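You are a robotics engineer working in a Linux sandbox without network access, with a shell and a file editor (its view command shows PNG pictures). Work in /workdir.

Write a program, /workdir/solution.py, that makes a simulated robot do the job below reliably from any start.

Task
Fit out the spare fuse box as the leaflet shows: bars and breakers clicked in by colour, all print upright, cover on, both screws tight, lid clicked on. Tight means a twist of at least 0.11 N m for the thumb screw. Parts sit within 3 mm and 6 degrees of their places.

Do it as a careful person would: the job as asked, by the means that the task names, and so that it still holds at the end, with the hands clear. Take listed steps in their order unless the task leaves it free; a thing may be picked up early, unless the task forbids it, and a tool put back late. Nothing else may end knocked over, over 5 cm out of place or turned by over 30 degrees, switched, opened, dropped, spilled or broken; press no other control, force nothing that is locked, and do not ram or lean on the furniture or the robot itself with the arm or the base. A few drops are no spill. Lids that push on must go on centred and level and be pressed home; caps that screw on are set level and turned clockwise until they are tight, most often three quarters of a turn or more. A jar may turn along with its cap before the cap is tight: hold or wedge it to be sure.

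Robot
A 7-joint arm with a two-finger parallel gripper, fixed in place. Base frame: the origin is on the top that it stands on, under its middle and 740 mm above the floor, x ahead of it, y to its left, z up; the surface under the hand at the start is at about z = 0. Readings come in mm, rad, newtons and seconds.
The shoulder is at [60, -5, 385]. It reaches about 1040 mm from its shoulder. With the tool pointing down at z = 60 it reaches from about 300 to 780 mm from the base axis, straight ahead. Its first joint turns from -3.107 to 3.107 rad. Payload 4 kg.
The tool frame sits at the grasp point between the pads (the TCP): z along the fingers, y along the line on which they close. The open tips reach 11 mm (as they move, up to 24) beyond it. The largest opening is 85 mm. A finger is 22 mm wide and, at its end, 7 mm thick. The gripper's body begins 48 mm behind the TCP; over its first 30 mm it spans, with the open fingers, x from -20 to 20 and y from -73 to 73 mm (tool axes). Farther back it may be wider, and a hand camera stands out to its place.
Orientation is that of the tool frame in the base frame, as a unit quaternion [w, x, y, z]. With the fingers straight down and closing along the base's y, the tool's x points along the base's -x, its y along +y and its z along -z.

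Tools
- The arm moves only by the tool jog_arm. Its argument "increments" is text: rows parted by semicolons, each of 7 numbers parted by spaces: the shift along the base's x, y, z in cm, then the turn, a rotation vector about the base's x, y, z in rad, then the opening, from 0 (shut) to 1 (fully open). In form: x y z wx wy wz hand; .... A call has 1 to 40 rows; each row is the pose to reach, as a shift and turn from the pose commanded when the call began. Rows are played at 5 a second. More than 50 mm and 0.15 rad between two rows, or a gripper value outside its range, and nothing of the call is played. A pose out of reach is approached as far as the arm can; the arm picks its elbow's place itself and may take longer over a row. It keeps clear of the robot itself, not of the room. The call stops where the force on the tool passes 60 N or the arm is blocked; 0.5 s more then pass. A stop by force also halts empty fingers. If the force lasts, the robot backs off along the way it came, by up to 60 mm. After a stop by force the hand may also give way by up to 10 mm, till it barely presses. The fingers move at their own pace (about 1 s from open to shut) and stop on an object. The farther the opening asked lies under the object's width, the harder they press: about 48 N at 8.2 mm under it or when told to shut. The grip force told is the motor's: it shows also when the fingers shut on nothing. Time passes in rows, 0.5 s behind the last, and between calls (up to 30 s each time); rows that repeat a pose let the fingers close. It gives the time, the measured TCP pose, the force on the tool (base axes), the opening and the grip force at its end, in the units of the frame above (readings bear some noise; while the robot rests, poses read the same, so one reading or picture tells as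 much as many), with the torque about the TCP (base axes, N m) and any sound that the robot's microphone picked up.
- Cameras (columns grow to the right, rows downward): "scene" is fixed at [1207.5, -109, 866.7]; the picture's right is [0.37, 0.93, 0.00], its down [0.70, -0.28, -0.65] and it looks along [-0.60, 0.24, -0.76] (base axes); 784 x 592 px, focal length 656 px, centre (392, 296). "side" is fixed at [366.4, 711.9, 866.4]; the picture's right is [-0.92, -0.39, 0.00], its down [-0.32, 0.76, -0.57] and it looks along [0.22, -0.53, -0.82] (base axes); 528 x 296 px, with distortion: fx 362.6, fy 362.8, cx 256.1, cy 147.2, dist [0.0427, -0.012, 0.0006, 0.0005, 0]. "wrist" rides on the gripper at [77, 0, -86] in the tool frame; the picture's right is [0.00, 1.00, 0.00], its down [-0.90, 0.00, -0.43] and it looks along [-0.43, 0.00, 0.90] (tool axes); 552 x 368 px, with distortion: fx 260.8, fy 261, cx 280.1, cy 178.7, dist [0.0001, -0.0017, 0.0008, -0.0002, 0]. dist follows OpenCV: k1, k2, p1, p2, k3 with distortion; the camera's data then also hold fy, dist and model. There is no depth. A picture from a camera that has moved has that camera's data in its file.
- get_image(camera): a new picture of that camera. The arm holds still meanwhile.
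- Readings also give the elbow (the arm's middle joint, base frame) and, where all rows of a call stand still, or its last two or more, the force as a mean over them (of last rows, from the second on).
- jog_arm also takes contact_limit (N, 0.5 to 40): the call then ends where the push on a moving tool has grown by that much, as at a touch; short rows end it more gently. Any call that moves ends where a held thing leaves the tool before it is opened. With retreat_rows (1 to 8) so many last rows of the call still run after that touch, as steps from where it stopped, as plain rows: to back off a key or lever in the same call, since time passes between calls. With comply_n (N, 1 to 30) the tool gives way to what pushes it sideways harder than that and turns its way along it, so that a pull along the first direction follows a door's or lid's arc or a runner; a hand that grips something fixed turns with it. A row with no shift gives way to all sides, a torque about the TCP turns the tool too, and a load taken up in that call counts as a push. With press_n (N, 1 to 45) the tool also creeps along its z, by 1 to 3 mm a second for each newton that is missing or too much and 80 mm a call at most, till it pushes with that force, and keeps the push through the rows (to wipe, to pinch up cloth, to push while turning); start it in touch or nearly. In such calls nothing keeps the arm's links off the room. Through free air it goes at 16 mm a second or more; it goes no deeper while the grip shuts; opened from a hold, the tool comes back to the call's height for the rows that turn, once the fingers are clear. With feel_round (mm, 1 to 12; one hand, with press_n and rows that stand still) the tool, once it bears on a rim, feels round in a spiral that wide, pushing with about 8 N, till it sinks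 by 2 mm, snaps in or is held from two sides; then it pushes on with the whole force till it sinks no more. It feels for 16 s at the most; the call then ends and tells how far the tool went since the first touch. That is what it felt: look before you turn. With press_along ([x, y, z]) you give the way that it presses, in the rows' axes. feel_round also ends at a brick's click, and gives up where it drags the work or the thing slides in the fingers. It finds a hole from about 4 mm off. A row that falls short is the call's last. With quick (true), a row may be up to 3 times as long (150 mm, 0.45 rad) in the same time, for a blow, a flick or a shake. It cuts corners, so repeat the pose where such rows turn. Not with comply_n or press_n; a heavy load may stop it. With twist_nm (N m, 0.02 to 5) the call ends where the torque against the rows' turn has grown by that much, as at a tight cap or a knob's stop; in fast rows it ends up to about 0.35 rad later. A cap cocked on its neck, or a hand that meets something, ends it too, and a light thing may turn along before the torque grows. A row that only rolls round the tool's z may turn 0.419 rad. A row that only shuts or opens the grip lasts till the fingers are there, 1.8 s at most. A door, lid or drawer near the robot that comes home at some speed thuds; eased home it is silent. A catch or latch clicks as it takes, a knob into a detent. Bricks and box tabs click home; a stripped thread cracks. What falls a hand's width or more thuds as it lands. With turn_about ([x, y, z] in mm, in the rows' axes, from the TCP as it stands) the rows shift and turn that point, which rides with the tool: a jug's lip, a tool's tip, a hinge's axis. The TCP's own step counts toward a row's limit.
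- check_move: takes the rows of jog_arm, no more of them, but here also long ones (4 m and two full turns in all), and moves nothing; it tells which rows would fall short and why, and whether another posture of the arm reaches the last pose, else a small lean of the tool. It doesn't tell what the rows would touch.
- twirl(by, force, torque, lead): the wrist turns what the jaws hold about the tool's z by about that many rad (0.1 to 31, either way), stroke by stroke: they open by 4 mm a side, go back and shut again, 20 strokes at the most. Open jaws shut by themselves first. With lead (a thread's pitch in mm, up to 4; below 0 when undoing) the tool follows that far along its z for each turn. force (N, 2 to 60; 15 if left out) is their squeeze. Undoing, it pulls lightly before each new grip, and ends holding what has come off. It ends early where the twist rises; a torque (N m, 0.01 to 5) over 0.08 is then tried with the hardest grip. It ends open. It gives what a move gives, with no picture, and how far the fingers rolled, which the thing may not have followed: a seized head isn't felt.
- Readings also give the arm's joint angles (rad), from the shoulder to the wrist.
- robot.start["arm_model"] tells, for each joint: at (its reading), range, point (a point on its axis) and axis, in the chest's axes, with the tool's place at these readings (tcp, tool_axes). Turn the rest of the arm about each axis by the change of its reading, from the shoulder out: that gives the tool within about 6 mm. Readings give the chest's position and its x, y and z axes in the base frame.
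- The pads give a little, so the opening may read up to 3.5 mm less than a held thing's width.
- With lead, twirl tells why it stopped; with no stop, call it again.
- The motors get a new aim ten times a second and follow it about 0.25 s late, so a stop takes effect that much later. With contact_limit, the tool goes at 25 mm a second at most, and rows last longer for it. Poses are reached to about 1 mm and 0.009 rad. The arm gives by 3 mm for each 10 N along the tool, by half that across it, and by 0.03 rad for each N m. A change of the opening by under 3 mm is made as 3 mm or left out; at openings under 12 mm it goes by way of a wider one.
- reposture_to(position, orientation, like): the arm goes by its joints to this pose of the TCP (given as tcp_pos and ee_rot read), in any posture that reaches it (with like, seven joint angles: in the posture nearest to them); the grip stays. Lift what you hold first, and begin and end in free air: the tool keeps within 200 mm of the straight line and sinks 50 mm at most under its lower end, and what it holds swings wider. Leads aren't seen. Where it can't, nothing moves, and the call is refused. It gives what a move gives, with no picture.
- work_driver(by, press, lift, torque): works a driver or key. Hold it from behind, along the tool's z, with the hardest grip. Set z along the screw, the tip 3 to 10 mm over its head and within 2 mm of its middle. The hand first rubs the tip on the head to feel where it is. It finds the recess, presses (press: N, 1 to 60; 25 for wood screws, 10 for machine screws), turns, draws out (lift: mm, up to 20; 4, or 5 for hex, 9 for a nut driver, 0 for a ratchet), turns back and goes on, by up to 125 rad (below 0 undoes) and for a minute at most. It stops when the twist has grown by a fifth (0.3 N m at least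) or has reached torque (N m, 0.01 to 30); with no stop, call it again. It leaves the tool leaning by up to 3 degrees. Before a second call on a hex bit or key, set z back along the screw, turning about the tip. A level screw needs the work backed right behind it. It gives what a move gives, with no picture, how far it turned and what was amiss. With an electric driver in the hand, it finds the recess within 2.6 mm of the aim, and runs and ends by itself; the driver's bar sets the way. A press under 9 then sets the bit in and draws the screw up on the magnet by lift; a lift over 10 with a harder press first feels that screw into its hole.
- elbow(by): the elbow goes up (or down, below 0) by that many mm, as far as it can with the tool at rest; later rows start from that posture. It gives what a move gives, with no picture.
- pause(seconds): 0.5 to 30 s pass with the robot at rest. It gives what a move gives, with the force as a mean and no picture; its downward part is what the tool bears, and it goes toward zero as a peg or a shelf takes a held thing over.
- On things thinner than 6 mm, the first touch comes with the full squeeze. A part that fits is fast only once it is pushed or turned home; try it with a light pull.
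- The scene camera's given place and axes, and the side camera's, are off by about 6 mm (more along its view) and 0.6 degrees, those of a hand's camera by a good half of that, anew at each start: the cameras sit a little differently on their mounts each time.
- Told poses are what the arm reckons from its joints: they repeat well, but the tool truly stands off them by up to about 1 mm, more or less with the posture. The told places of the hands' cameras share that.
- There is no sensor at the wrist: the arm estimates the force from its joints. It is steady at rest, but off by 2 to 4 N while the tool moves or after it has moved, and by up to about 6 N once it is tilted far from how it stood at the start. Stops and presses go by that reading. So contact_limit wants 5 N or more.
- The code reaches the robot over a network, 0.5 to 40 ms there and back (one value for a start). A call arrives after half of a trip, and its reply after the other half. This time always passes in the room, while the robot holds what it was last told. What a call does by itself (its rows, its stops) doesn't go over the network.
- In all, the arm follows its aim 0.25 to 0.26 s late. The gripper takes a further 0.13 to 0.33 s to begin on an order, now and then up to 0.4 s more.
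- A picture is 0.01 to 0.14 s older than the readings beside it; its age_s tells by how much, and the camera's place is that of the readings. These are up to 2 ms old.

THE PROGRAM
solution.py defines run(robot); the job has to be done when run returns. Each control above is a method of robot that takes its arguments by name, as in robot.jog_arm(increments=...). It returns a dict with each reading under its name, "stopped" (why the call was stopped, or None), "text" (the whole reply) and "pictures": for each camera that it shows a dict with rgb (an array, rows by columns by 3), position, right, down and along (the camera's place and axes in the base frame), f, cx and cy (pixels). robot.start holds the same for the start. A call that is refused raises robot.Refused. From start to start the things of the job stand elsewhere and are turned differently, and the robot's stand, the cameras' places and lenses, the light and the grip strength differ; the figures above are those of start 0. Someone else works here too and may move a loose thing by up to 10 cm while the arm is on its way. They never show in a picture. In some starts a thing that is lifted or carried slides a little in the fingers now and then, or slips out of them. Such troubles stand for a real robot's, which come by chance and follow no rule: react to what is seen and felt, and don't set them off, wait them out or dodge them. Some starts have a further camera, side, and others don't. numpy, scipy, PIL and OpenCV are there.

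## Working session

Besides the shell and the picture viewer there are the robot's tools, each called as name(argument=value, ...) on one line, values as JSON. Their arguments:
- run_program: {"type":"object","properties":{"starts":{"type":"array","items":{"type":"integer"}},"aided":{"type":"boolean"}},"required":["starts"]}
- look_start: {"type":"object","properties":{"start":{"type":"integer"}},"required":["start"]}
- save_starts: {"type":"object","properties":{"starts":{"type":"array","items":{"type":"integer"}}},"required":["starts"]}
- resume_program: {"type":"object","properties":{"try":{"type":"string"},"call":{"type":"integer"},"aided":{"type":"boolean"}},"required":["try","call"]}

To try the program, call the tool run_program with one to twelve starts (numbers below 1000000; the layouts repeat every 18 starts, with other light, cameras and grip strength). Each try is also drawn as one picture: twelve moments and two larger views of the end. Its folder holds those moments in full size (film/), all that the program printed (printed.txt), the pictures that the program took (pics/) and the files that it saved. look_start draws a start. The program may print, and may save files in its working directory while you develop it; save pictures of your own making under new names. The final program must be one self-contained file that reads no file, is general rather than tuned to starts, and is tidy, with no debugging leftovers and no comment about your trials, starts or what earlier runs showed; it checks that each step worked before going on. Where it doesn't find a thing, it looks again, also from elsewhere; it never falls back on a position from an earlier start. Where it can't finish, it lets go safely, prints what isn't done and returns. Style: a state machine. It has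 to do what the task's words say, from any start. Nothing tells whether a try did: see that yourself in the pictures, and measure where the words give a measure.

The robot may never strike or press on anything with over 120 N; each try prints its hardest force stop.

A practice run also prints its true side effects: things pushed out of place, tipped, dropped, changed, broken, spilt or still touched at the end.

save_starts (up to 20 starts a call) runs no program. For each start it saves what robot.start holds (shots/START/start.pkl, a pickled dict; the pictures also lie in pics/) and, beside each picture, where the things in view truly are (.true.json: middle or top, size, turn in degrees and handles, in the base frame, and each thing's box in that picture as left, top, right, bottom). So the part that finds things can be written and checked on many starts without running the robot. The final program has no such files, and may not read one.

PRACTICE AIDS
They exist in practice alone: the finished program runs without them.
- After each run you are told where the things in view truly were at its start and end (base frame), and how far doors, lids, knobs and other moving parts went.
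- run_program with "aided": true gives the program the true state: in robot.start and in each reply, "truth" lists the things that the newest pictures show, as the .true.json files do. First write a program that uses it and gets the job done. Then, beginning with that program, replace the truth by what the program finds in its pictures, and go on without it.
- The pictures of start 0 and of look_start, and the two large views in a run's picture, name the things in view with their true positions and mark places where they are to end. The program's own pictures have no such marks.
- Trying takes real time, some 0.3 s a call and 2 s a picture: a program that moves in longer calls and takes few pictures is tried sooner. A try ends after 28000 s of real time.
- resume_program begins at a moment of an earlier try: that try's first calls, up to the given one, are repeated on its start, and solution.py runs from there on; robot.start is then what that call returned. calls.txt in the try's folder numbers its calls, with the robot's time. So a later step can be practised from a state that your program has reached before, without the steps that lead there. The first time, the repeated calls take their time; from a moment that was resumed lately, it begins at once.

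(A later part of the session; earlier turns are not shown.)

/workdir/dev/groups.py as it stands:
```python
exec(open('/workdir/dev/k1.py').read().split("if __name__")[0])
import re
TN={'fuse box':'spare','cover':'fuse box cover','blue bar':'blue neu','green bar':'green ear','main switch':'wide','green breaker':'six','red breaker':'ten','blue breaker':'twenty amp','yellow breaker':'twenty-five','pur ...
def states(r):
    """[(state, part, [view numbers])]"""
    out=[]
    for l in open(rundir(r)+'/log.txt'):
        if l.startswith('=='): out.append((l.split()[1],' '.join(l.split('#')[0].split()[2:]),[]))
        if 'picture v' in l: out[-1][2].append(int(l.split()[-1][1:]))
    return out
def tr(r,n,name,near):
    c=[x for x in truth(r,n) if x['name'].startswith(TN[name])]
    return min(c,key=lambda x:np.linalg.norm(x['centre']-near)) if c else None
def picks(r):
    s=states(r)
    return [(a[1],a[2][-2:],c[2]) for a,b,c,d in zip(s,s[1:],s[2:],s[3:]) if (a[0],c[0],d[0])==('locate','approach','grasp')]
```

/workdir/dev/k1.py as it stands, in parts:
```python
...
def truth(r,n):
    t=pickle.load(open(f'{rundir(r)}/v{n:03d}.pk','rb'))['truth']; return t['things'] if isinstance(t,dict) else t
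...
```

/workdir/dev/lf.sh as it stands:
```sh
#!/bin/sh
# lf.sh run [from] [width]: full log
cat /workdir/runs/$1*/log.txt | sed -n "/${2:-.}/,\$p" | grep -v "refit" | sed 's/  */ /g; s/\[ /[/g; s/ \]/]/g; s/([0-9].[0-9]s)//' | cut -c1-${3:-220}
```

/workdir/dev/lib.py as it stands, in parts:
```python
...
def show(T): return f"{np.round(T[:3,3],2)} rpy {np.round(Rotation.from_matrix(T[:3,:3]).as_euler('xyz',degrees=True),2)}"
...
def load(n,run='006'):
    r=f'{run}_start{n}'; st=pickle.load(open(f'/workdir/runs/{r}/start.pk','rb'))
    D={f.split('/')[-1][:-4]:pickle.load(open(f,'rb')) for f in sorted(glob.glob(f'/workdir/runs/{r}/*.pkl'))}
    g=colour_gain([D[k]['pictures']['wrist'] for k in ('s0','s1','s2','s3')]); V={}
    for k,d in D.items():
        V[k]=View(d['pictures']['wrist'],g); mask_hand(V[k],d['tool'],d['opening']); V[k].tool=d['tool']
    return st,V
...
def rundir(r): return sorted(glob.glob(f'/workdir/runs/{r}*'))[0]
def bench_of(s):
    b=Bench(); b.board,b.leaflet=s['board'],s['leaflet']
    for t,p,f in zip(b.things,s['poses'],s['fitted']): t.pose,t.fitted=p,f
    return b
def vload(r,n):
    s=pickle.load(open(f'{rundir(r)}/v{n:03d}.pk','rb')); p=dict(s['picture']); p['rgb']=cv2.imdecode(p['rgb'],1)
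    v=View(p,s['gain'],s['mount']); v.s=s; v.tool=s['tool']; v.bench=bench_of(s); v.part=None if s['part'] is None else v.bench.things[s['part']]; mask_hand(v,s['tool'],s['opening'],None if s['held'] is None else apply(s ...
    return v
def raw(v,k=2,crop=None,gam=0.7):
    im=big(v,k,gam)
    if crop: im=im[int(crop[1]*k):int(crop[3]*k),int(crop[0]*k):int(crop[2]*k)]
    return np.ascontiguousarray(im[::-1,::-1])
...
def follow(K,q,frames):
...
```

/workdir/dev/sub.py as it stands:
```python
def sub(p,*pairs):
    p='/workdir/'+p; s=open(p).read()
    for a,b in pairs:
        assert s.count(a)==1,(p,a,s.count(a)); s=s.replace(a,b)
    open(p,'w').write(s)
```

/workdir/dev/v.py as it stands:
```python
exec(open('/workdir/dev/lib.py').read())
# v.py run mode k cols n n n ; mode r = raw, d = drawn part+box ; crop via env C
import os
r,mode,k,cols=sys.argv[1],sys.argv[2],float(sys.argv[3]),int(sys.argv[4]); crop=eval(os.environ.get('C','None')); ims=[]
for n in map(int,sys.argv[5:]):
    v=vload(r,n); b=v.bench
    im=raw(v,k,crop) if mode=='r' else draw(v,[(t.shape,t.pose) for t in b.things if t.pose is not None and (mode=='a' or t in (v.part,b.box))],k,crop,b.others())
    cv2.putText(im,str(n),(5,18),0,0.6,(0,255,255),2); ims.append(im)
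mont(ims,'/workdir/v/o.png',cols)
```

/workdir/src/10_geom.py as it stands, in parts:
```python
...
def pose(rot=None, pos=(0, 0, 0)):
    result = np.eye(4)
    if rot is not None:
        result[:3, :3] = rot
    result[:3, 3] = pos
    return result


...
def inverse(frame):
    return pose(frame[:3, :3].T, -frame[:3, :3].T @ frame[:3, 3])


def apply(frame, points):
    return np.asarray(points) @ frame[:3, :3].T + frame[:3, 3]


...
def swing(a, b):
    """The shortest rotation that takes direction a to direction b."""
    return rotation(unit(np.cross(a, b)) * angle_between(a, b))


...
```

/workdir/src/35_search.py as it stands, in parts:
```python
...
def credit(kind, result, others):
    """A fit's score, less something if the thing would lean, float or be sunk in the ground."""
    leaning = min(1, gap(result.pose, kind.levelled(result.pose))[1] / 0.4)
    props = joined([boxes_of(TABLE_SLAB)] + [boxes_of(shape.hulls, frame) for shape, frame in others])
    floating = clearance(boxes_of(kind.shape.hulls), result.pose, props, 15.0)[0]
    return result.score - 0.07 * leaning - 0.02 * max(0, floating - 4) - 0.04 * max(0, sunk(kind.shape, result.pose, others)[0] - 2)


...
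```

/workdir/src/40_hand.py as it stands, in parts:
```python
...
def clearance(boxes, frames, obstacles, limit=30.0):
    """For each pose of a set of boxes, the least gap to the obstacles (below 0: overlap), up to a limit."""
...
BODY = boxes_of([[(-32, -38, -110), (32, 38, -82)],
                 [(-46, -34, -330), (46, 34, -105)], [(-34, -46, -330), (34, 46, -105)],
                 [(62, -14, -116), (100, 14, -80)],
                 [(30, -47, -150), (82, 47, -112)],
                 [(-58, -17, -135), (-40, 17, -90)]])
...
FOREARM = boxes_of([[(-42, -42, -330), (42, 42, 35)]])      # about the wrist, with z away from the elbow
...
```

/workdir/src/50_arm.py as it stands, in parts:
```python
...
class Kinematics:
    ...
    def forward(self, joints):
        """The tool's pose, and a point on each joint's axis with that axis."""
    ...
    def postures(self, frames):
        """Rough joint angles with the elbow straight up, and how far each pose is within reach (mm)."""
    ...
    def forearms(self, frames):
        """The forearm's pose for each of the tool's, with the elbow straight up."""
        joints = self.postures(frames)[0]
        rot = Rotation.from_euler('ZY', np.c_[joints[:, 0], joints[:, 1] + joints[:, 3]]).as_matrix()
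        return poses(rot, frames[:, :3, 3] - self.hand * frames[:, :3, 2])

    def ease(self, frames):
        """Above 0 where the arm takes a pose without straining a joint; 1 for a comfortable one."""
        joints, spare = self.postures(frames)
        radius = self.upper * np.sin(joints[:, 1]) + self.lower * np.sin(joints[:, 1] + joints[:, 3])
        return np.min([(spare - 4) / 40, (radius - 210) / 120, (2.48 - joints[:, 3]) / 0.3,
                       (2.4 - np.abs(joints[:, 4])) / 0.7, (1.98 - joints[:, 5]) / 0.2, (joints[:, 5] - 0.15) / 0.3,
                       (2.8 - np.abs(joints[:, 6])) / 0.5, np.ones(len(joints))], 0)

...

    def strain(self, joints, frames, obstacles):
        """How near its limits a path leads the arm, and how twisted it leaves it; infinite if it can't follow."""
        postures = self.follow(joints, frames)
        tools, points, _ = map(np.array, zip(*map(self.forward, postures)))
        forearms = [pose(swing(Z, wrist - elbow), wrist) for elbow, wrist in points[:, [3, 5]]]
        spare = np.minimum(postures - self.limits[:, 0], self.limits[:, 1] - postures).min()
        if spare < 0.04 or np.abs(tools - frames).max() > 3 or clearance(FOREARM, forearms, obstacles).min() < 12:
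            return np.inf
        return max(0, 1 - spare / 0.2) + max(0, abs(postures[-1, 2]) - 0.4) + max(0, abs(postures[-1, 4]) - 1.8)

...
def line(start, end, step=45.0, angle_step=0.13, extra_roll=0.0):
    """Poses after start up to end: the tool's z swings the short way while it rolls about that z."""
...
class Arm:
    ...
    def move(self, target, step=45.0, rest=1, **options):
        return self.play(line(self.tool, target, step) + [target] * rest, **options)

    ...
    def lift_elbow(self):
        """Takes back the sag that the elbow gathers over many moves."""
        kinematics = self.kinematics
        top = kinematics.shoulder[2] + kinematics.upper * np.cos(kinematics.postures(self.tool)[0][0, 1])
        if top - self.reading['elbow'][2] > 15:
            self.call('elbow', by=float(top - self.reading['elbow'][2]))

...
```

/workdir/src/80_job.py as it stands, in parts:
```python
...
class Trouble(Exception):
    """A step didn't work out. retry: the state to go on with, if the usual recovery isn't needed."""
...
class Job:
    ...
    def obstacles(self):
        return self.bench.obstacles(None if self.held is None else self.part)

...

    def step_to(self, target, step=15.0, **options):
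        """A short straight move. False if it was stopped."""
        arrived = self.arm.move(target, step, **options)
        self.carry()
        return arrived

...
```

```bash
cd /workdir; export OMP_NUM_THREADS=1 OPENBLAS_NUM_THREADS=1; grep -c "leant\|leaned" runs/02[6-9]*/log.txt runs/03*/log.txt | grep -v ":0"; grep -h "\['" runs/02[6-9]*/log.txt runs/03*/log.txt | sed "s/.*\['//; s/[0-9.-]\+/N/g" | cut -c1-60 | sort | uniq -c | sort -rn | head; cat > dev/g17.py <<'E'
exec(open('/workdir/dev/groups.py').read())
r='031_start51'; d=rundir(r); K=Kinematics(pickle.load(open(f'{d}/start.pk','rb')))
for f in ('v015.pk','v016.pk','s0041_locate.pk'):
    s=pickle.load(open(f'{d}/{f}','rb')); b=bench_of(s); q=s['joints']; tool,pts,_=K.forward(q); o=b.obstacles()
    fa=pose(swing(Z,pts[5]-pts[3]),pts[5]); ideal=K.forearms(s['tool'][None])
    print(f,q,K.postures(s['tool'])[0][0],'elbow',s['reading']['elbow'],pts[3],'wrist',pts[5],clearance(FOREARM,[fa],o,90.),clearance(FOREARM,ideal,o,90.))
    if f=='v016.pk':
        T=s['plan'][2]@inverse(s['held']); print(show(T),show(s['plan'][2]@s['plan'][0]))
        for t in (T,s['plan'][2]@s['plan'][0]):
            q2=K.follow(q,line(s['tool'],t))[-1]; tool,pts,_=K.forward(q2); print(' at goal',clearance(FOREARM,[pose(swing(Z,pts[5]-pts[3]),pts[5])],o,90.),clearance(FOREARM,K.forearms(t[None]),o,90.),clearance(BODY,t,o,90.))
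print(show(b.leaflet),[x for x in truth(r,16) if 'leaflet' in x['name']], apply(b.leaflet,[(-210,300,0),(210,300,0),(210,0,0),(-210,0,0)]))
E
python3 dev/g17.py; python3 dev/v.py 031_start51 a 1.3 2 15 16; python3 - <<'E'
import cv2,numpy as np
exec(open('/workdir/dev/lib.py').read())
a=cv2.imread('/workdir/v/o.png'); ims=[raw(vload('032_start64',k),1.3) for k in (136,137)]
cv2.imwrite('/workdir/v/o.png',np.vstack([a,np.hstack(ims)[:,:a.shape[1]]]))
E
```

```text
runs/031_start51/log.txt:4
    371 heard: snap']
    280 fingers rolled: N', 'strokes: N']
     46 the tool went since the first touch: [N, N, N]']
      6 heard: thud']
      4 the forearm leant on something, up to N N']
      2 the tool went since the first touch: [N, N, N]', 'heard: sna
      2 out of reach, approached as far as the arm can: row N']
      1 the tool went since the first touch: [N, N, N]', 'heard: pop
      1 out of reach, approached as far as the arm can: row N (row N
      1 heard: thud, thud']
v015.pk [ 1.05  1.39  0.95  1.42 -0.03  0.42 -1.51] [ 0.57  1.17  0.    1.4   1.38  0.89 -2.41] elbow [274.1, 355.1, 457.1] [274.61 354.98 456.21] wrist [530.27 299.33 281.78] [90.] [90.]
v016.pk [-0.78  1.4  -0.91  0.93  0.31  1.28 -1.31] [-0.48  1.22  0.    0.95 -0.58  1.34 -0.85] elbow [348.8, -296.2, 464.1] [ 349.19 -295.87  463.26] wrist [ 642.39 -300.07  349.68] [80.49] [90.]
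[ 642.92 -112.38   34.07] rpy [179.94  37.38 -90.  ] [ 643.06 -112.34   33.73] rpy [180.    37.5  -89.96]
 at goal [24.92] [43.9] [23.37]
 at goal [24.25] [43.41] [23.31]
s0041_locate.pk [-0.66  1.66 -0.95  0.18  0.18  1.87 -1.06] [-0.6   1.6   0.    0.2  -0.74  1.9  -0.96] elbow [386.9, -262.9, 353.1] [ 387.33 -263.09  353.2 ] wrist [ 659.56 -410.82  298.88] [27.22] [29.79]
[434.32 -40.77   4.79] rpy [ 60.06  -0.08 140.61] [{'name': 'fuse box leaflet', 'centre': [374.0, -118.0, 133.0], 'size': [420.0, 193.0, 265.0], 'yaw': 141.0, 'tilt': 0, 'foot_top_z': [0.0, 265.0]}] [[ 501.86 -289.97  264.48]
 [ 177.27  -23.43  265.03]
 [ 272.03   92.5     5.07]
 [ 596.61 -174.04    4.52]]
```

View /workdir/v/o.png

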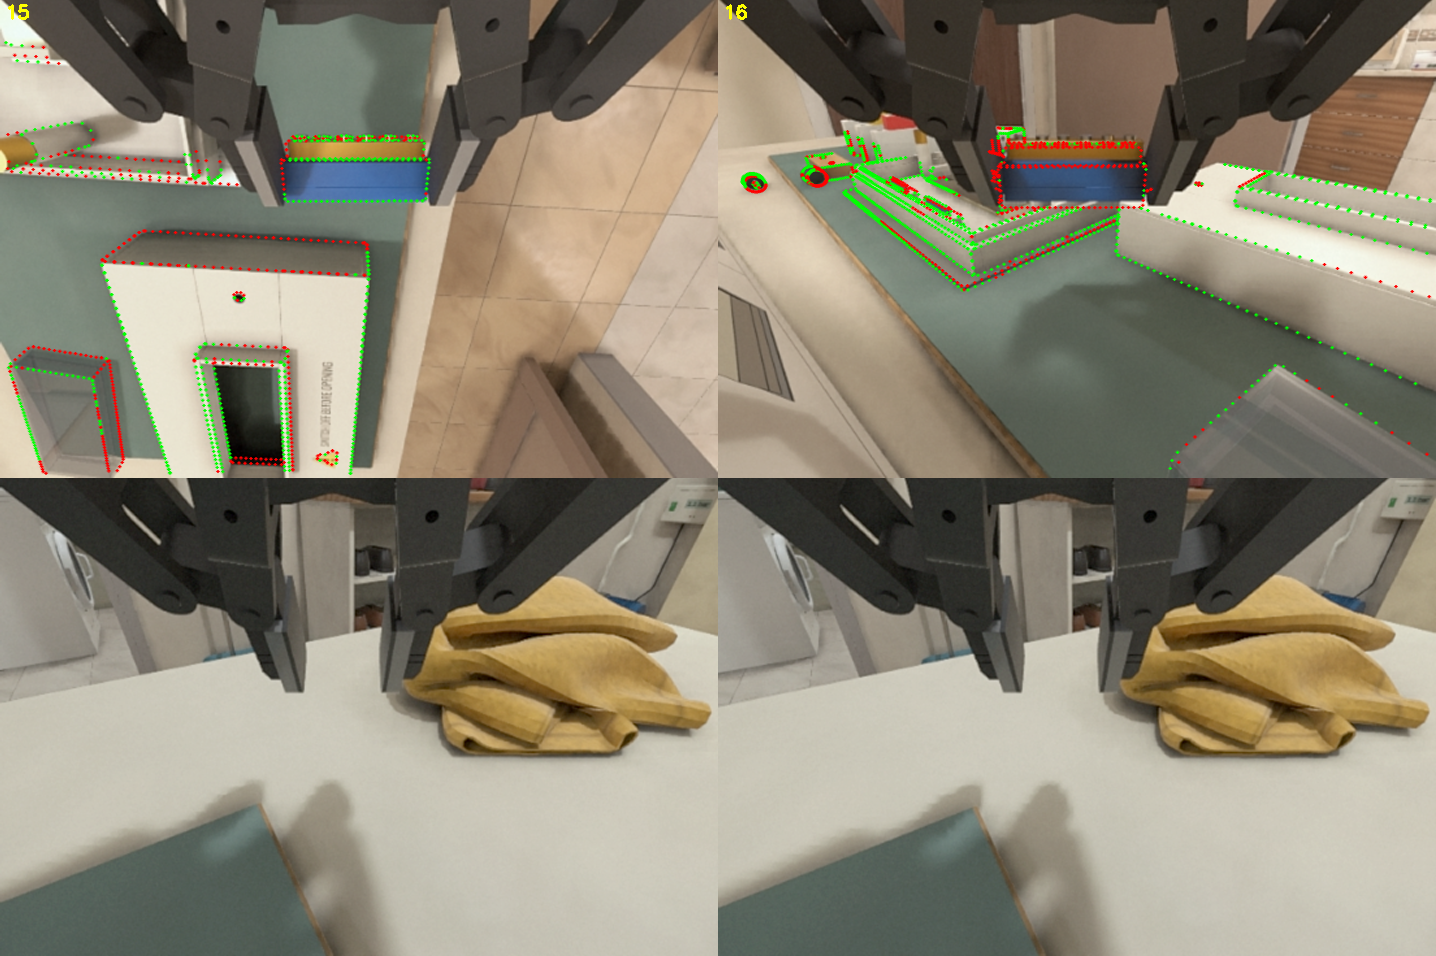

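```bash
cd /workdir; export OMP_NUM_THREADS=1 OPENBLAS_NUM_THREADS=1; python3 - <<'E'
import sys; sys.path.insert(0,'dev')
from sub import sub
sub('src/35_search.py',("result.pose, props, 15.0)[0]","result.pose, props, 40.0)[0]"))
sub('src/50_arm.py',("""    def strain(self, joints, frames, obstacles):""","""    def room(self, postures, obstacles):
        \"\"\"The least gap that the forearm leaves to the obstacles in these postures.\"\"\"
        points = np.array([self.forward(joints)[1] for joints in postures])
        return clearance(FOREARM, [pose(swing(Z, wrist - elbow), wrist) for elbow, wrist in points[:, [3, 5]]], obstacles).min()

    def strain(self, joints, frames, obstacles):"""),
("""        tools, points, _ = map(np.array, zip(*map(self.forward, postures)))
        forearms = [pose(swing(Z, wrist - elbow), wrist) for elbow, wrist in points[:, [3, 5]]]
""","""        tools = np.array([self.forward(joints)[0] for joints in postures])
"""),("or clearance(FOREARM, forearms, obstacles).min() < 12:","or self.room(postures, obstacles) < 12:"))
sub('src/80_job.py',("""        arrived = self.arm.move(target, step, **options)
""","""        if self.forearm_room(target) < 25:
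            self.arm.lift_elbow()
        if self.forearm_room(target) < 8:
            raise Trouble('the forearm would have no room')
        arrived = self.arm.move(target, step, **options)
"""),("""    def step_to(self""","""    def forearm_room(self, target):
        kinematics = self.arm.kinematics
        return kinematics.room(kinematics.follow(self.arm.joints, line(self.arm.tool, target)), self.obstacles())

    def step_to(self"""))
E
cat > dev/g18.py <<'E'
exec(open('/workdir/dev/groups.py').read())
r='031_start51'; d=rundir(r); K=Kinematics(pickle.load(open(f'{d}/start.pk','rb')))
s=pickle.load(open(f'{d}/v016.pk','rb')); s2=pickle.load(open(f'{d}/s0041_locate.pk','rb')); b=bench_of(s); o=b.obstacles()
for p in ([643.9,-120.5,36.4],[650,-126.9,33.1]):
    T=pose(s2['tool'][:3,:3],p); print(K.room(K.follow(s['joints'],line(s['tool'],T)),o),clearance(FOREARM,K.forearms(T[None]),o),clearance(BODY,T,o),K.ease(T))
# forearm room at all snapshots
for d in sorted(glob.glob('/workdir/runs/03[12]*')):
    K=Kinematics(pickle.load(open(f'{d}/start.pk','rb'))); m=[]
    for f in glob.glob(d+'/s0*.pk'):
        s=pickle.load(open(f,'rb'))
        if s['leaflet'] is None: continue
        m.append((round(K.room([s['joints']],bench_of(s).obstacles())),f.split('/')[-1][:-3]))
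    print(d[-7:],[x for x in sorted(m)[:3] if x[0]<30])
E
python3 dev/g18.py; dev/lf.sh 032_start62 "== approach green bar" 170 | head -6;  grep -A3 -m1 "== approach green bar" runs/032_start62/log.txt | tail -3
```

```text
-22.22200084456179 [-5.36] [6.19] [0.38]
-28.69816985518807 [-16.95] [2.89] [0.15]
start51 [(27, 's0041_locate')]
start52 [(25, 's0406_press')]
start53 []
start54 []
start55 []
start57 []
start58 []
start59 []
start60 []
start61 []
start62 [(23, 's0432_press')]
start63 []
start64 []
start65 []
start66 []
start67 [(20, 's0434_press')]
== approach green bar #77 t=157 real=309
 #78 picture v028
 track green bar True moved [0.23 -0.36 -0.13] 0.1deg TRUE [5.7 0.9 106.8] err [0.6 0.4 0.1] tilt 90/90 
 #79 t=160 jog_ax5 conta=7.0 -> [610.9 202.6 66.6] F[-1.3 1.4 -0.2] w66.1 
 #80 picture v029
 track green bar True moved [-0.07 -0.26 0.23] 0.0deg TRUE [3.4 -0.8 51.5] err [0.4 0.6 -0.] tilt 90/90 
   #78 picture v028
   refit green bar x1 0.50 n216 moved [ 0.64 -0.43  0.3 ] 0.3deg (0.1s)
   refit green bar x3 0.67 n548 moved [ 0.23 -0.36 -0.13] 0.1deg (0.1s)
```

```bash
cd /workdir; ls; cat dev/build.sh; wc -l src/*.py solution.py
```

```text
__pycache__
dev
pics
runs
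shots
solution.py
src
start0
tools_list.py
v
#!/bin/sh
cd /workdir; cat src/*.py "$@" > solution.py; python3 -m py_compile solution.py
   113 src/10_geom.py
   164 src/20_shapes.py
   115 src/25_parts.py
   273 src/30_view.py
   216 src/35_search.py
   126 src/40_hand.py
   196 src/50_arm.py
    99 src/60_bench.py
   301 src/65_plan.py
   136 src/70_eye.py
   559 src/80_job.py
  2381 solution.py
  4679 total
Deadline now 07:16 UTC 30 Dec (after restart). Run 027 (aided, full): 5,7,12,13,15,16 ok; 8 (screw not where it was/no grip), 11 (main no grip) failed
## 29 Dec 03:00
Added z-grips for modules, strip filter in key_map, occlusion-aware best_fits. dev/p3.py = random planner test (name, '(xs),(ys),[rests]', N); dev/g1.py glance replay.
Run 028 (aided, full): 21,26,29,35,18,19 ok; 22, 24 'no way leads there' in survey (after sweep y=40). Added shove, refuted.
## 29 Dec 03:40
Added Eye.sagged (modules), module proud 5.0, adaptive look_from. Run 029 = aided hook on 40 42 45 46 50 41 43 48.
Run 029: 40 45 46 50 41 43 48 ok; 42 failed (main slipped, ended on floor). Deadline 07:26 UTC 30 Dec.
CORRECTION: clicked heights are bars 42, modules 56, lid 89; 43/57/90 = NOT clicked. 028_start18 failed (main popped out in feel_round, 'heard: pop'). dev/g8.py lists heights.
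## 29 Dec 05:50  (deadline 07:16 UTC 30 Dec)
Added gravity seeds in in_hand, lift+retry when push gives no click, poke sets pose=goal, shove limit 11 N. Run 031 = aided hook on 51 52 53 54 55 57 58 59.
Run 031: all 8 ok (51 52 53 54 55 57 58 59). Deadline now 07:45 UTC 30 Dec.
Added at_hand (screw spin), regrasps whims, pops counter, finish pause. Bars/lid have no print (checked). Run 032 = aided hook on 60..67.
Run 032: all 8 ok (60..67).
```

```bash
cd /workdir; cat src/10_geom.py src/20_shapes.py src/25_parts.py
```

```text
import itertools
from collections import namedtuple
from functools import cached_property, lru_cache

import cv2
import numpy as np
from scipy.spatial.transform import Rotation

# ----------------------------------------------------------------------------
# Geometry. Lengths are in mm, angles in rad, poses are 4 x 4 matrices.
# ----------------------------------------------------------------------------

X, Y, Z = np.eye(3)
DEG = np.pi / 180


def pose(rot=None, pos=(0, 0, 0)):
    result = np.eye(4)
    if rot is not None:
        result[:3, :3] = rot
    result[:3, 3] = pos
    return result


def shift(x=0.0, y=0.0, z=0.0):
    return pose(None, (x, y, z))


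def rotation(vector):
    return cv2.Rodrigues(np.asarray(vector, float))[0]


def rotation_vector(rot):
    return Rotation.from_matrix(rot).as_rotvec()


def turn(axis, angle):
    return pose(rotation(np.asarray(axis) * angle))


def inverse(frame):
    return pose(frame[:3, :3].T, -frame[:3, :3].T @ frame[:3, 3])


def apply(frame, points):
    return np.asarray(points) @ frame[:3, :3].T + frame[:3, 3]


def unit(vectors):
    return vectors / np.maximum(np.linalg.norm(vectors, axis=-1, keepdims=True), 1e-9)


def yaw_of(frame):
    return np.arctan2(frame[1, 0], frame[0, 0])


def angle_between(a, b):
    return np.arccos(np.clip(np.dot(unit(a), unit(b)), -1, 1))


def gap(a, b):
    """Distance and angle from one pose to another."""
    cosine = (np.trace(a[:3, :3].T @ b[:3, :3]) - 1) / 2
    return np.linalg.norm(a[:3, 3] - b[:3, 3]), np.arccos(np.clip(cosine, -1, 1))


def swing(a, b):
    """The shortest rotation that takes direction a to direction b."""
    return rotation(unit(np.cross(a, b)) * angle_between(a, b))


def nudged(frame, step, about):
    """The pose shifted by step[:3] and turned by step[3:] about a point, in the outer axes."""
    rot = rotation(step[3:])
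    return pose(rot, about - rot @ about + step[:3]) @ frame


def spread(low, high, step):
    """The middles of equal pieces, about one step long, between two values."""
    count = max(1, int(round((high - low) / step)))
    return low + (np.arange(count) + 0.5) * (high - low) / count


def span(low, high, step):
    """Values from low to high, both included, at most one step apart."""
    return np.linspace(low, high, int(np.ceil((high - low) / step - 1e-9)) + 1)


def grid(*axes):
    return np.stack(np.meshgrid(*axes, indexing='ij'), -1).reshape(-1, len(axes))


def directions(count):
    """Unit vectors spread evenly over all sides."""
    z, angle = spread(-1, 1, 2 / count), np.arange(count) * np.pi * (3 - np.sqrt(5))
    return np.c_[np.sqrt(1 - z * z) * np.cos(angle), np.sqrt(1 - z * z) * np.sin(angle), z]


def evenly(weights, count):
    """So many indices, each drawn about as often as its weight says."""
    return np.searchsorted(np.cumsum(weights), spread(0, 1, 1 / count) * np.sum(weights))


def poses(rot, pos):
    """Many poses at once; the two arguments broadcast."""
    shape = np.broadcast_shapes(np.shape(rot)[:-2], np.shape(pos)[:-1])
    result = np.tile(np.eye(4), shape + (1, 1))
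    result[..., :3, :3], result[..., :3, 3] = rot, pos
    return result


def rotations(vectors):
    return Rotation.from_rotvec(np.array(vectors, float)).as_matrix()


# ----------------------------------------------------------------------------
# Shapes of the things, as blocks and upright rods. Origin: middle of the underside.
# ----------------------------------------------------------------------------

(AIR, WHITE, BLACK, GREEN, RED, BLUE, YELLOW, PURPLE, BRASS, STEEL,
 WOOD, SMOKE, MAT, TABLE, PAPER, SHEEN) = range(16)
PRINT = 0.5     # depth given to printed patches and holes, which are no obstacles
SKETCH = 48     # points of each kind in a shape's sketch
SIDES = directions(90)


class Shape:
    """blocks: (x0, x1, y0, y1, z0, z1, material); rods: (x, y, radius, z0, z1, material).

    Where two overlap, the later one shows.
    """

    def __init__(self, blocks, rods=(), step=3.0):
        blocks = np.array(blocks, float).reshape(-1, 7)
        self.rods = np.array(rods, float).reshape(-1, 6)
        self.material = np.r_[blocks[:, 6], self.rods[:, 5]].astype(int)
        swell = 1e-4 * np.arange(len(self.material))[:, None]
        self.low = np.sort(blocks[:, :6].reshape(-1, 3, 2))[..., 0] - swell[:len(blocks)]
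        self.high = np.sort(blocks[:, :6].reshape(-1, 3, 2))[..., 1] + swell[:len(blocks)]
        self.rods[:, 3:5] += swell[len(blocks):] * [-1, 1]
        x, y, radius, z0, z1 = self.rods[:, :5].T
        low = np.r_[self.low, np.c_[x - radius, y - radius, z0]]
        high = np.r_[self.high, np.c_[x + radius, y + radius, z1]]
        self.pieces = np.stack([low, high], 1)
        self.hulls = self.pieces[(high - low).min(1) > PRINT + 0.1]
        self.bounds = np.array([low.min(0), high.max(0)])
        self.middle = self.bounds.mean(0)
        self.radius = np.linalg.norm(self.bounds[1] - self.middle)
        self.corners = grid(*self.bounds.T)
        self.step = step
        self.sketches = {}
        self.edge_points, self.edge_ways = self._edges()

    def material_at(self, points):
        within = ((points[:, None] > self.low) & (points[:, None] < self.high)).all(-1)
        x, y, radius, z0, z1 = self.rods[:, :5].T
        round_ = np.hypot(points[:, :1] - x, points[:, 1:2] - y) < radius
        within = np.c_[within, round_ & (points[:, 2:] > z0) & (points[:, 2:] < z1)]
        last = within.shape[1] - 1 - within[:, ::-1].argmax(1)
        return np.where(within.any(1), self.material[last], AIR)

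    def _edges(self):
        """Points on the creases and colour borders, with the direction of each."""
        points, ways, sides = [], [], []
        for low, high in zip(self.low, self.high):
            for axis in range(3):
                if high[axis] - low[axis] < 2.0:
                    continue
                values = [[a, b] for a, b in zip(low, high)]
                values[axis] = spread(low[axis], high[axis], self.step)
                for point in grid(*values):
                    points.append(point)
                    ways.append(np.eye(3)[axis])
                    sides.append(np.eye(3)[axis - 1])
        for x, y, radius, z0, z1, _ in self.rods:
            for z, angle in grid([z0, z1], spread(0, 2 * np.pi, min(self.step / radius, 0.8))):
                points.append([x + radius * np.cos(angle), y + radius * np.sin(angle), z])
                ways.append([-np.sin(angle), np.cos(angle), 0])
                sides.append(Z)
        points, ways, sides = np.array(points), np.array(ways), np.array(sides)
        round_about = np.array([self.material_at(points + 0.2 * (a * sides + b * np.cross(ways, sides)))
                                for a, b in grid([-1, 1], [-1, 1])])
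        filled = (round_about != AIR).sum(0)
        mixed = np.where(round_about == AIR, 99, round_about).min(0) != round_about.max(0)
        real = (filled % 2 == 1) | ((filled == 2) & mixed)
        return points[real], ways[real]

    def edges_from(self, eye):
        """The edge points together with the outlines that the rods show to an eye."""
        points, ways = [self.edge_points], [self.edge_ways]
        for x, y, radius, z0, z1, _ in self.rods:
            distance = np.hypot(eye[0] - x, eye[1] - y)
            if z1 - z0 > 4 and distance > 1.5 * radius:
                angle = np.arctan2(eye[1] - y, eye[0] - x) + np.arccos(radius / distance) * np.array([-1, 1])
                angle, z = grid(angle, spread(z0, z1, self.step)).T
                points.append(np.c_[x + radius * np.cos(angle), y + radius * np.sin(angle), z])
                ways.append(np.tile(Z, (len(z), 1)))
        return np.concatenate(points), np.concatenate(ways)

    def aspect(self, eye, fineness):
        """The edges that an eye of this angular fineness sees.

        For each: point, direction, a step across it, the materials before and after, the change of normal.
        """
        points, ways = self.edges_from(eye)
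        distance = np.linalg.norm(points - eye, axis=1)
        keep = np.linalg.norm(np.cross(ways, points - eye), axis=1) > 0.3 * distance
        keep &= (1 - self.cast(eye, points - eye)[0]) * distance < 0.5
        points, ways, distance = points[keep], ways[keep], distance[keep]
        aside = unit(np.cross(ways, points - eye)) * (fineness * distance)[:, None]
        (depth0, left, normal0), (depth1, right, normal1) = (self.cast(eye, points + s * aside - eye) for s in (-1, 1))
        jump = np.abs(np.minimum(depth0, 9) - np.minimum(depth1, 9)) * distance > 6
        keep = (left != right) | (left != AIR) & (jump | ((normal0 * normal1).sum(1) < 0.5))
        return [field[keep] for field in (points, ways, aside, left, right, normal1 - normal0)]

    def sketch(self, index):
        """A few points on the faces and edges that show from one of SIDES: faces, materials, edges, directions."""
        if index not in self.sketches:
            eye = self.middle + SIDES[index] * (250 + self.radius)
            across = swing(Z, SIDES[index])[:, :2]
            rays = self.middle - eye + grid(*[spread(-1.2, 1.2, 0.04)] * 2) @ across.T * self.radius
            length, material, _ = self.cast(eye, rays)
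            share = np.bincount(material)[material] ** -0.5 * (material != AIR)
            faces = evenly(share, SKETCH)
            points, ways, _, left, right, _ = self.aspect(eye, 0.004)
            edges = evenly(np.where(left != right, 1.0, 0.4), SKETCH)
            self.sketches[index] = (eye + rays[faces] * length[faces, None], material[faces], points[edges], ways[edges])
        return self.sketches[index]

    def cast(self, eye, rays):
        """Where rays from the eye first hit: length in rays (inf for a miss), material, normal."""
        rays = np.where(np.abs(rays) < 1e-9, 1e-9, rays)
        eye = np.broadcast_to(eye, rays.shape)
        rows = np.arange(len(rays))
        a, b = (self.low - eye[:, None]) / rays[:, None], (self.high - eye[:, None]) / rays[:, None]
        enter, leave = np.minimum(a, b), np.maximum(a, b).min(-1)
        face = enter.argmax(-1)
        enter = enter.max(-1)
        if len(self.rods):
            offset = eye[:, None, :2] - self.rods[:, :2]
            square = (rays[:, :2] ** 2).sum(1)[:, None]
            half = (offset * rays[:, None, :2]).sum(-1) / square
            room = half ** 2 - ((offset ** 2).sum(-1) - self.rods[:, 2] ** 2) / square
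            root = np.sqrt(np.maximum(room, 0))
            a, b = (self.rods[:, 3] - eye[:, 2:]) / rays[:, 2:], (self.rods[:, 4] - eye[:, 2:]) / rays[:, 2:]
            face = np.c_[face, np.where(np.minimum(a, b) > -half - root, 2, 3)]
            enter = np.c_[enter, np.maximum(np.minimum(a, b), -half - root)]
            leave = np.c_[leave, np.where(room > 0, np.minimum(np.maximum(a, b), root - half), -np.inf)]
        enter = np.where((enter < leave) & (enter > 0), enter, np.inf)
        first = enter.argmin(1)
        length, face = enter[rows, first], face[rows, first]
        hit = np.isfinite(length)
        normal = -np.sign(rays) * (face[:, None] == np.arange(3))
        curved = hit & (face == 3)
        if curved.any():
            spot = eye[curved] + rays[curved] * length[curved, None]
            normal[curved, :2] = unit(spot[:, :2] - self.rods[first[curved] - len(self.low), :2])
        return length, np.where(hit, self.material[first], AIR), normal * hit[:, None]


def block(x, y, z, material):
    """A block from its three ranges; a single number stands for a range about zero."""
    return tuple(v for r in (x, y, z) for v in ((-r, r) if np.isscalar(r) else r)) + (material,)


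def patch(x, y, z, material):
    return block(x, y, (z - PRINT, z), material)


def spot(x, y, radius, z, material):
    return x, y, radius, z - PRINT, z, material


def walls(outer, inner, z, material):
    """Four walls between two half sizes."""
    return ([block((s * inner[0], s * outer[0]), outer[1], z, material) for s in (-1, 1)]
            + [block(outer[0], (s * inner[1], s * outer[1]), z, material) for s in (-1, 1)])


STRIP = (GREEN, RED, BLUE, YELLOW, PURPLE)


def box_shape():
    blocks = [block(130, 85, (0, 3), STEEL), block(124, 74, (3, 7), WHITE)]
    blocks += walls((124, 74), (117, 67), (7, 22), WHITE) + walls((119.5, 69.5), (117, 67), (22, 30), WHITE)
    blocks += [block(70, 17.5, (13.5, 14.5), STEEL)]
    blocks += [patch((x - 5, x + 5), 2.5, 14.5, BLACK) for x in range(-50, 51, 25)]
    blocks += [patch((18 * k - 26, 18 * k - 10), (-60.5, -43.5), 7, colour) for k, colour in enumerate(STRIP)]
    for s, colour in ((-1, BLUE), (1, GREEN)):
        blocks += [block((s * 63.5, s * 67.5), 12, (14.5, 26.5), WHITE),
                   block((s * 12, s * 68), (49, 61), (7, 21), WHITE),
                   block((s * 20, s * 60), (53.5, 56.5), (21, 26), colour),
                   patch((s * 72, s * 84), (49.2, 60.8), 7, colour)]
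    rods = [rod for x in (-105, 105) for rod in
            ((x, 0, 6.5, 7, 45, WHITE), (x, 0, 6.5, 45, 59, BRASS), spot(x, 0, 3, 59, BLACK))]
    return Shape(blocks, rods, step=5)


def module_shape(half, colour):
    blocks = [block(half, 40, (6, 50), WHITE), block(half, 22.5, (50, 67), colour),
              patch(half - 1, (1, 21), 67, WHITE), block(half - 2, (-15, -7), (67, 75), BLACK)]
    blocks += [block(half, (s * 18, s * 40), (0, 6), WHITE) for s in (-1, 1)]
    return Shape(blocks)


def bar_shape(colour):
    blocks = [block(28, 6.1, (6, 16.3), colour), block(26, 3.8, (16.3, 23), BRASS)]
    blocks += [block(28, (s * 2, s * 6.1), (0, 6), colour) for s in (-1, 1)]
    return Shape(blocks, [(x, 0, 2.5, 23, 23.7, STEEL) for x in spread(-26, 26, 8.7)], step=2.2)


def cover_shape():
    blocks = walls((124, 74), (121, 71), (0, 37), WHITE) + walls((124, 74), (64, 23.5), (37, 40), WHITE)
    blocks += walls((67, 27), (64, 23.5), (40, 52), WHITE)
    blocks += [patch((-56, -38), (-62, -55), 40, YELLOW), patch((-51, -43), (-55, -47), 40, YELLOW)]
    return Shape(blocks, [spot(x, 0, 3, 40, BLACK) for x in (-105, 105)], step=5)


def leaflet_shape():
    """The panel, with its foot edge along x and its print towards z."""
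    blocks = [block(210, (0, 300), (-4, 0), PAPER), patch((46, 154), (14, 84), 0, STEEL)]
    blocks += [patch(200, (y - 2, y + 2), 0, STEEL) for y in (12, 100, 187, 274)]
    blocks += [patch((x - 2, x + 2), (y, 274), 0, STEEL) for x, y in ((-200, 12), (-100, 100), (0, 12), (100, 100), (200, 12))]
    return Shape(blocks, step=12)


class Kind:
    """What is known of one sort of thing.

    marks: (material, point) of the spots by which it is told at first sight.
    faces: where the pads may take it: the closing axis, and the ranges along it and the next two axes.
    tumbles: (axis, quarter turns) to the other poses in which it stays on a level top.
    turns: how many equal looks it has in a turn about its own z (0: it is round).
    slant: how far the hand may lean against the thing's z when it is fitted.
    knob: where the shut fingers press it home, if it is of a sort that clicks.
    """

    def __init__(self, shape, marks, faces=(), tumbles=(), turns=1, slant=0.0, knob=None, upright=np.eye(4)):
        self.shape, self.marks, self.faces, self.knob = shape, marks, faces, knob
        self.tumbles, self.turns, self.slant = tumbles, turns, slant
        self.spins = poses(rotations(np.outer(np.arange(turns or 24) * 2 * np.pi / (turns or 24), Z)), np.zeros(3))
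        self.rests = [upright]
        for axis, quarters in tumbles:
            rest = turn(axis, quarters * np.pi / 2)
            self.rests.append(shift(z=-apply(rest, shape.corners)[:, 2].min()) @ rest)

    def canonical(self, frame, up):
        """Of the poses that look the same, one that is like one of the rests when a direction is taken as up."""
        up = up @ frame[:3, :3]
        if self.turns == 0:
            return frame @ turn(Z, np.arctan2(-up[1], -up[0]))
        return frame @ max(self.spins, key=lambda spin: max(rest[2, :3] @ spin[:3, :3].T @ up for rest in self.rests))

    def misfit(self, frame, goal):
        """The shift of the thing's middle from where a goal has it, and the angle by which it is turned from there."""
        angle = min(gap(frame @ spin, goal)[1] for spin in self.spins) if self.turns else angle_between(frame[:3, 2], goal[:3, 2])
        return apply(frame, self.shape.middle) - apply(goal, self.shape.middle), angle

    def levelled(self, frame):
        """The nearest pose in which the thing lies or stands squarely."""
        up = frame[2, :3]
        square = up * [1, 1, 0] if self.turns == 0 and abs(up[2]) < 0.7 else up * (np.abs(up) == np.abs(up).max())
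        return nudged(frame, np.r_[0, 0, 0, rotation_vector(swing(frame[:3, :3] @ square, Z))], apply(frame, self.shape.middle))


def module_kind(half, colour):
    marks = [(BLACK, (0, -11, 71)), (WHITE, (0, 0, 35))] if colour == WHITE else [(colour, (0, -6, 60))]
    faces = [(1, (-22.5, 22.5), (50, 67), (-half, half)), (0, (-half, half), (-22, 22), (10, 62)),
             (2, (6, 67), (-half, half), (-5, 17)), (2, (0, 50), (-half, half), (24, 40)), (2, (0, 50), (-half, half), (-40, -24))]
    return Kind(module_shape(half, colour), marks, faces, [(Y, 1), (Y, -1), (X, 1), (X, -1)], knob=(0, 11, 67))


def bar_kind(colour):
    faces = [(0, (-28, 28), (-6, 6), (0, 16)), (1, (-6, 6), (0, 16), (-20, 20)), (2, (0, 23), (-20, 20), (-4, 4))]
    return Kind(bar_shape(colour), [(colour, (0, 0, 9))], faces, [(X, 1), (X, 2)], turns=2, knob=(0, 0, 23))


BOARD = Shape([block(420, 155, (0, 10), MAT)], step=12)
LEAFLET = leaflet_shape()
BOX = Kind(box_shape(), [(BRASS, (x, 0, 56)) for x in (-105, 105)])
HOLDER = Kind(Shape([block(42, 16, (0, 16), WOOD)], [spot(x, 0, 2.5, 16, BLACK) for x in (-22, 22)]),
              [(WOOD, (0, 0, 16))], turns=2)
BARS = {colour: bar_kind(colour) for colour in (BLUE, GREEN)}
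MAIN = module_kind(17.75, WHITE)
BREAKERS = {colour: module_kind(8.75, colour) for colour in STRIP}
COVER = Kind(cover_shape(), [(YELLOW, (-47, -56, 40)), (BLACK, (-105, 0, 40))],
             [(1, (-27, 27), (40, 52), (-67, 67))], slant=65 * DEG)
SCREW = Kind(Shape([], [(0, 0, 2, 0, 14, STEEL), (0, 0, 9.5, 14, 29, BLACK), spot(0, 0, 9.49, 29, SHEEN)], step=1.5),
             [(BLACK, (0, 0, 22))], [(1, (-9.6, 9.6), (14, 29), (-2, 2)), (2, (0, 29), (-4, 4), (-4, 4))],
             [(Y, 1), (Y, 2)], turns=0, slant=62 * DEG, upright=shift(z=-14))
LID = Kind(Shape([block(70.5, 30, (0, 20), SMOKE)], step=4), [(SMOKE, (0, 0, 20))],
           [(1, (-30, 30), (3, 20), (-70, 70))], turns=2, slant=25 * DEG, knob=(0, 0, 20))
```

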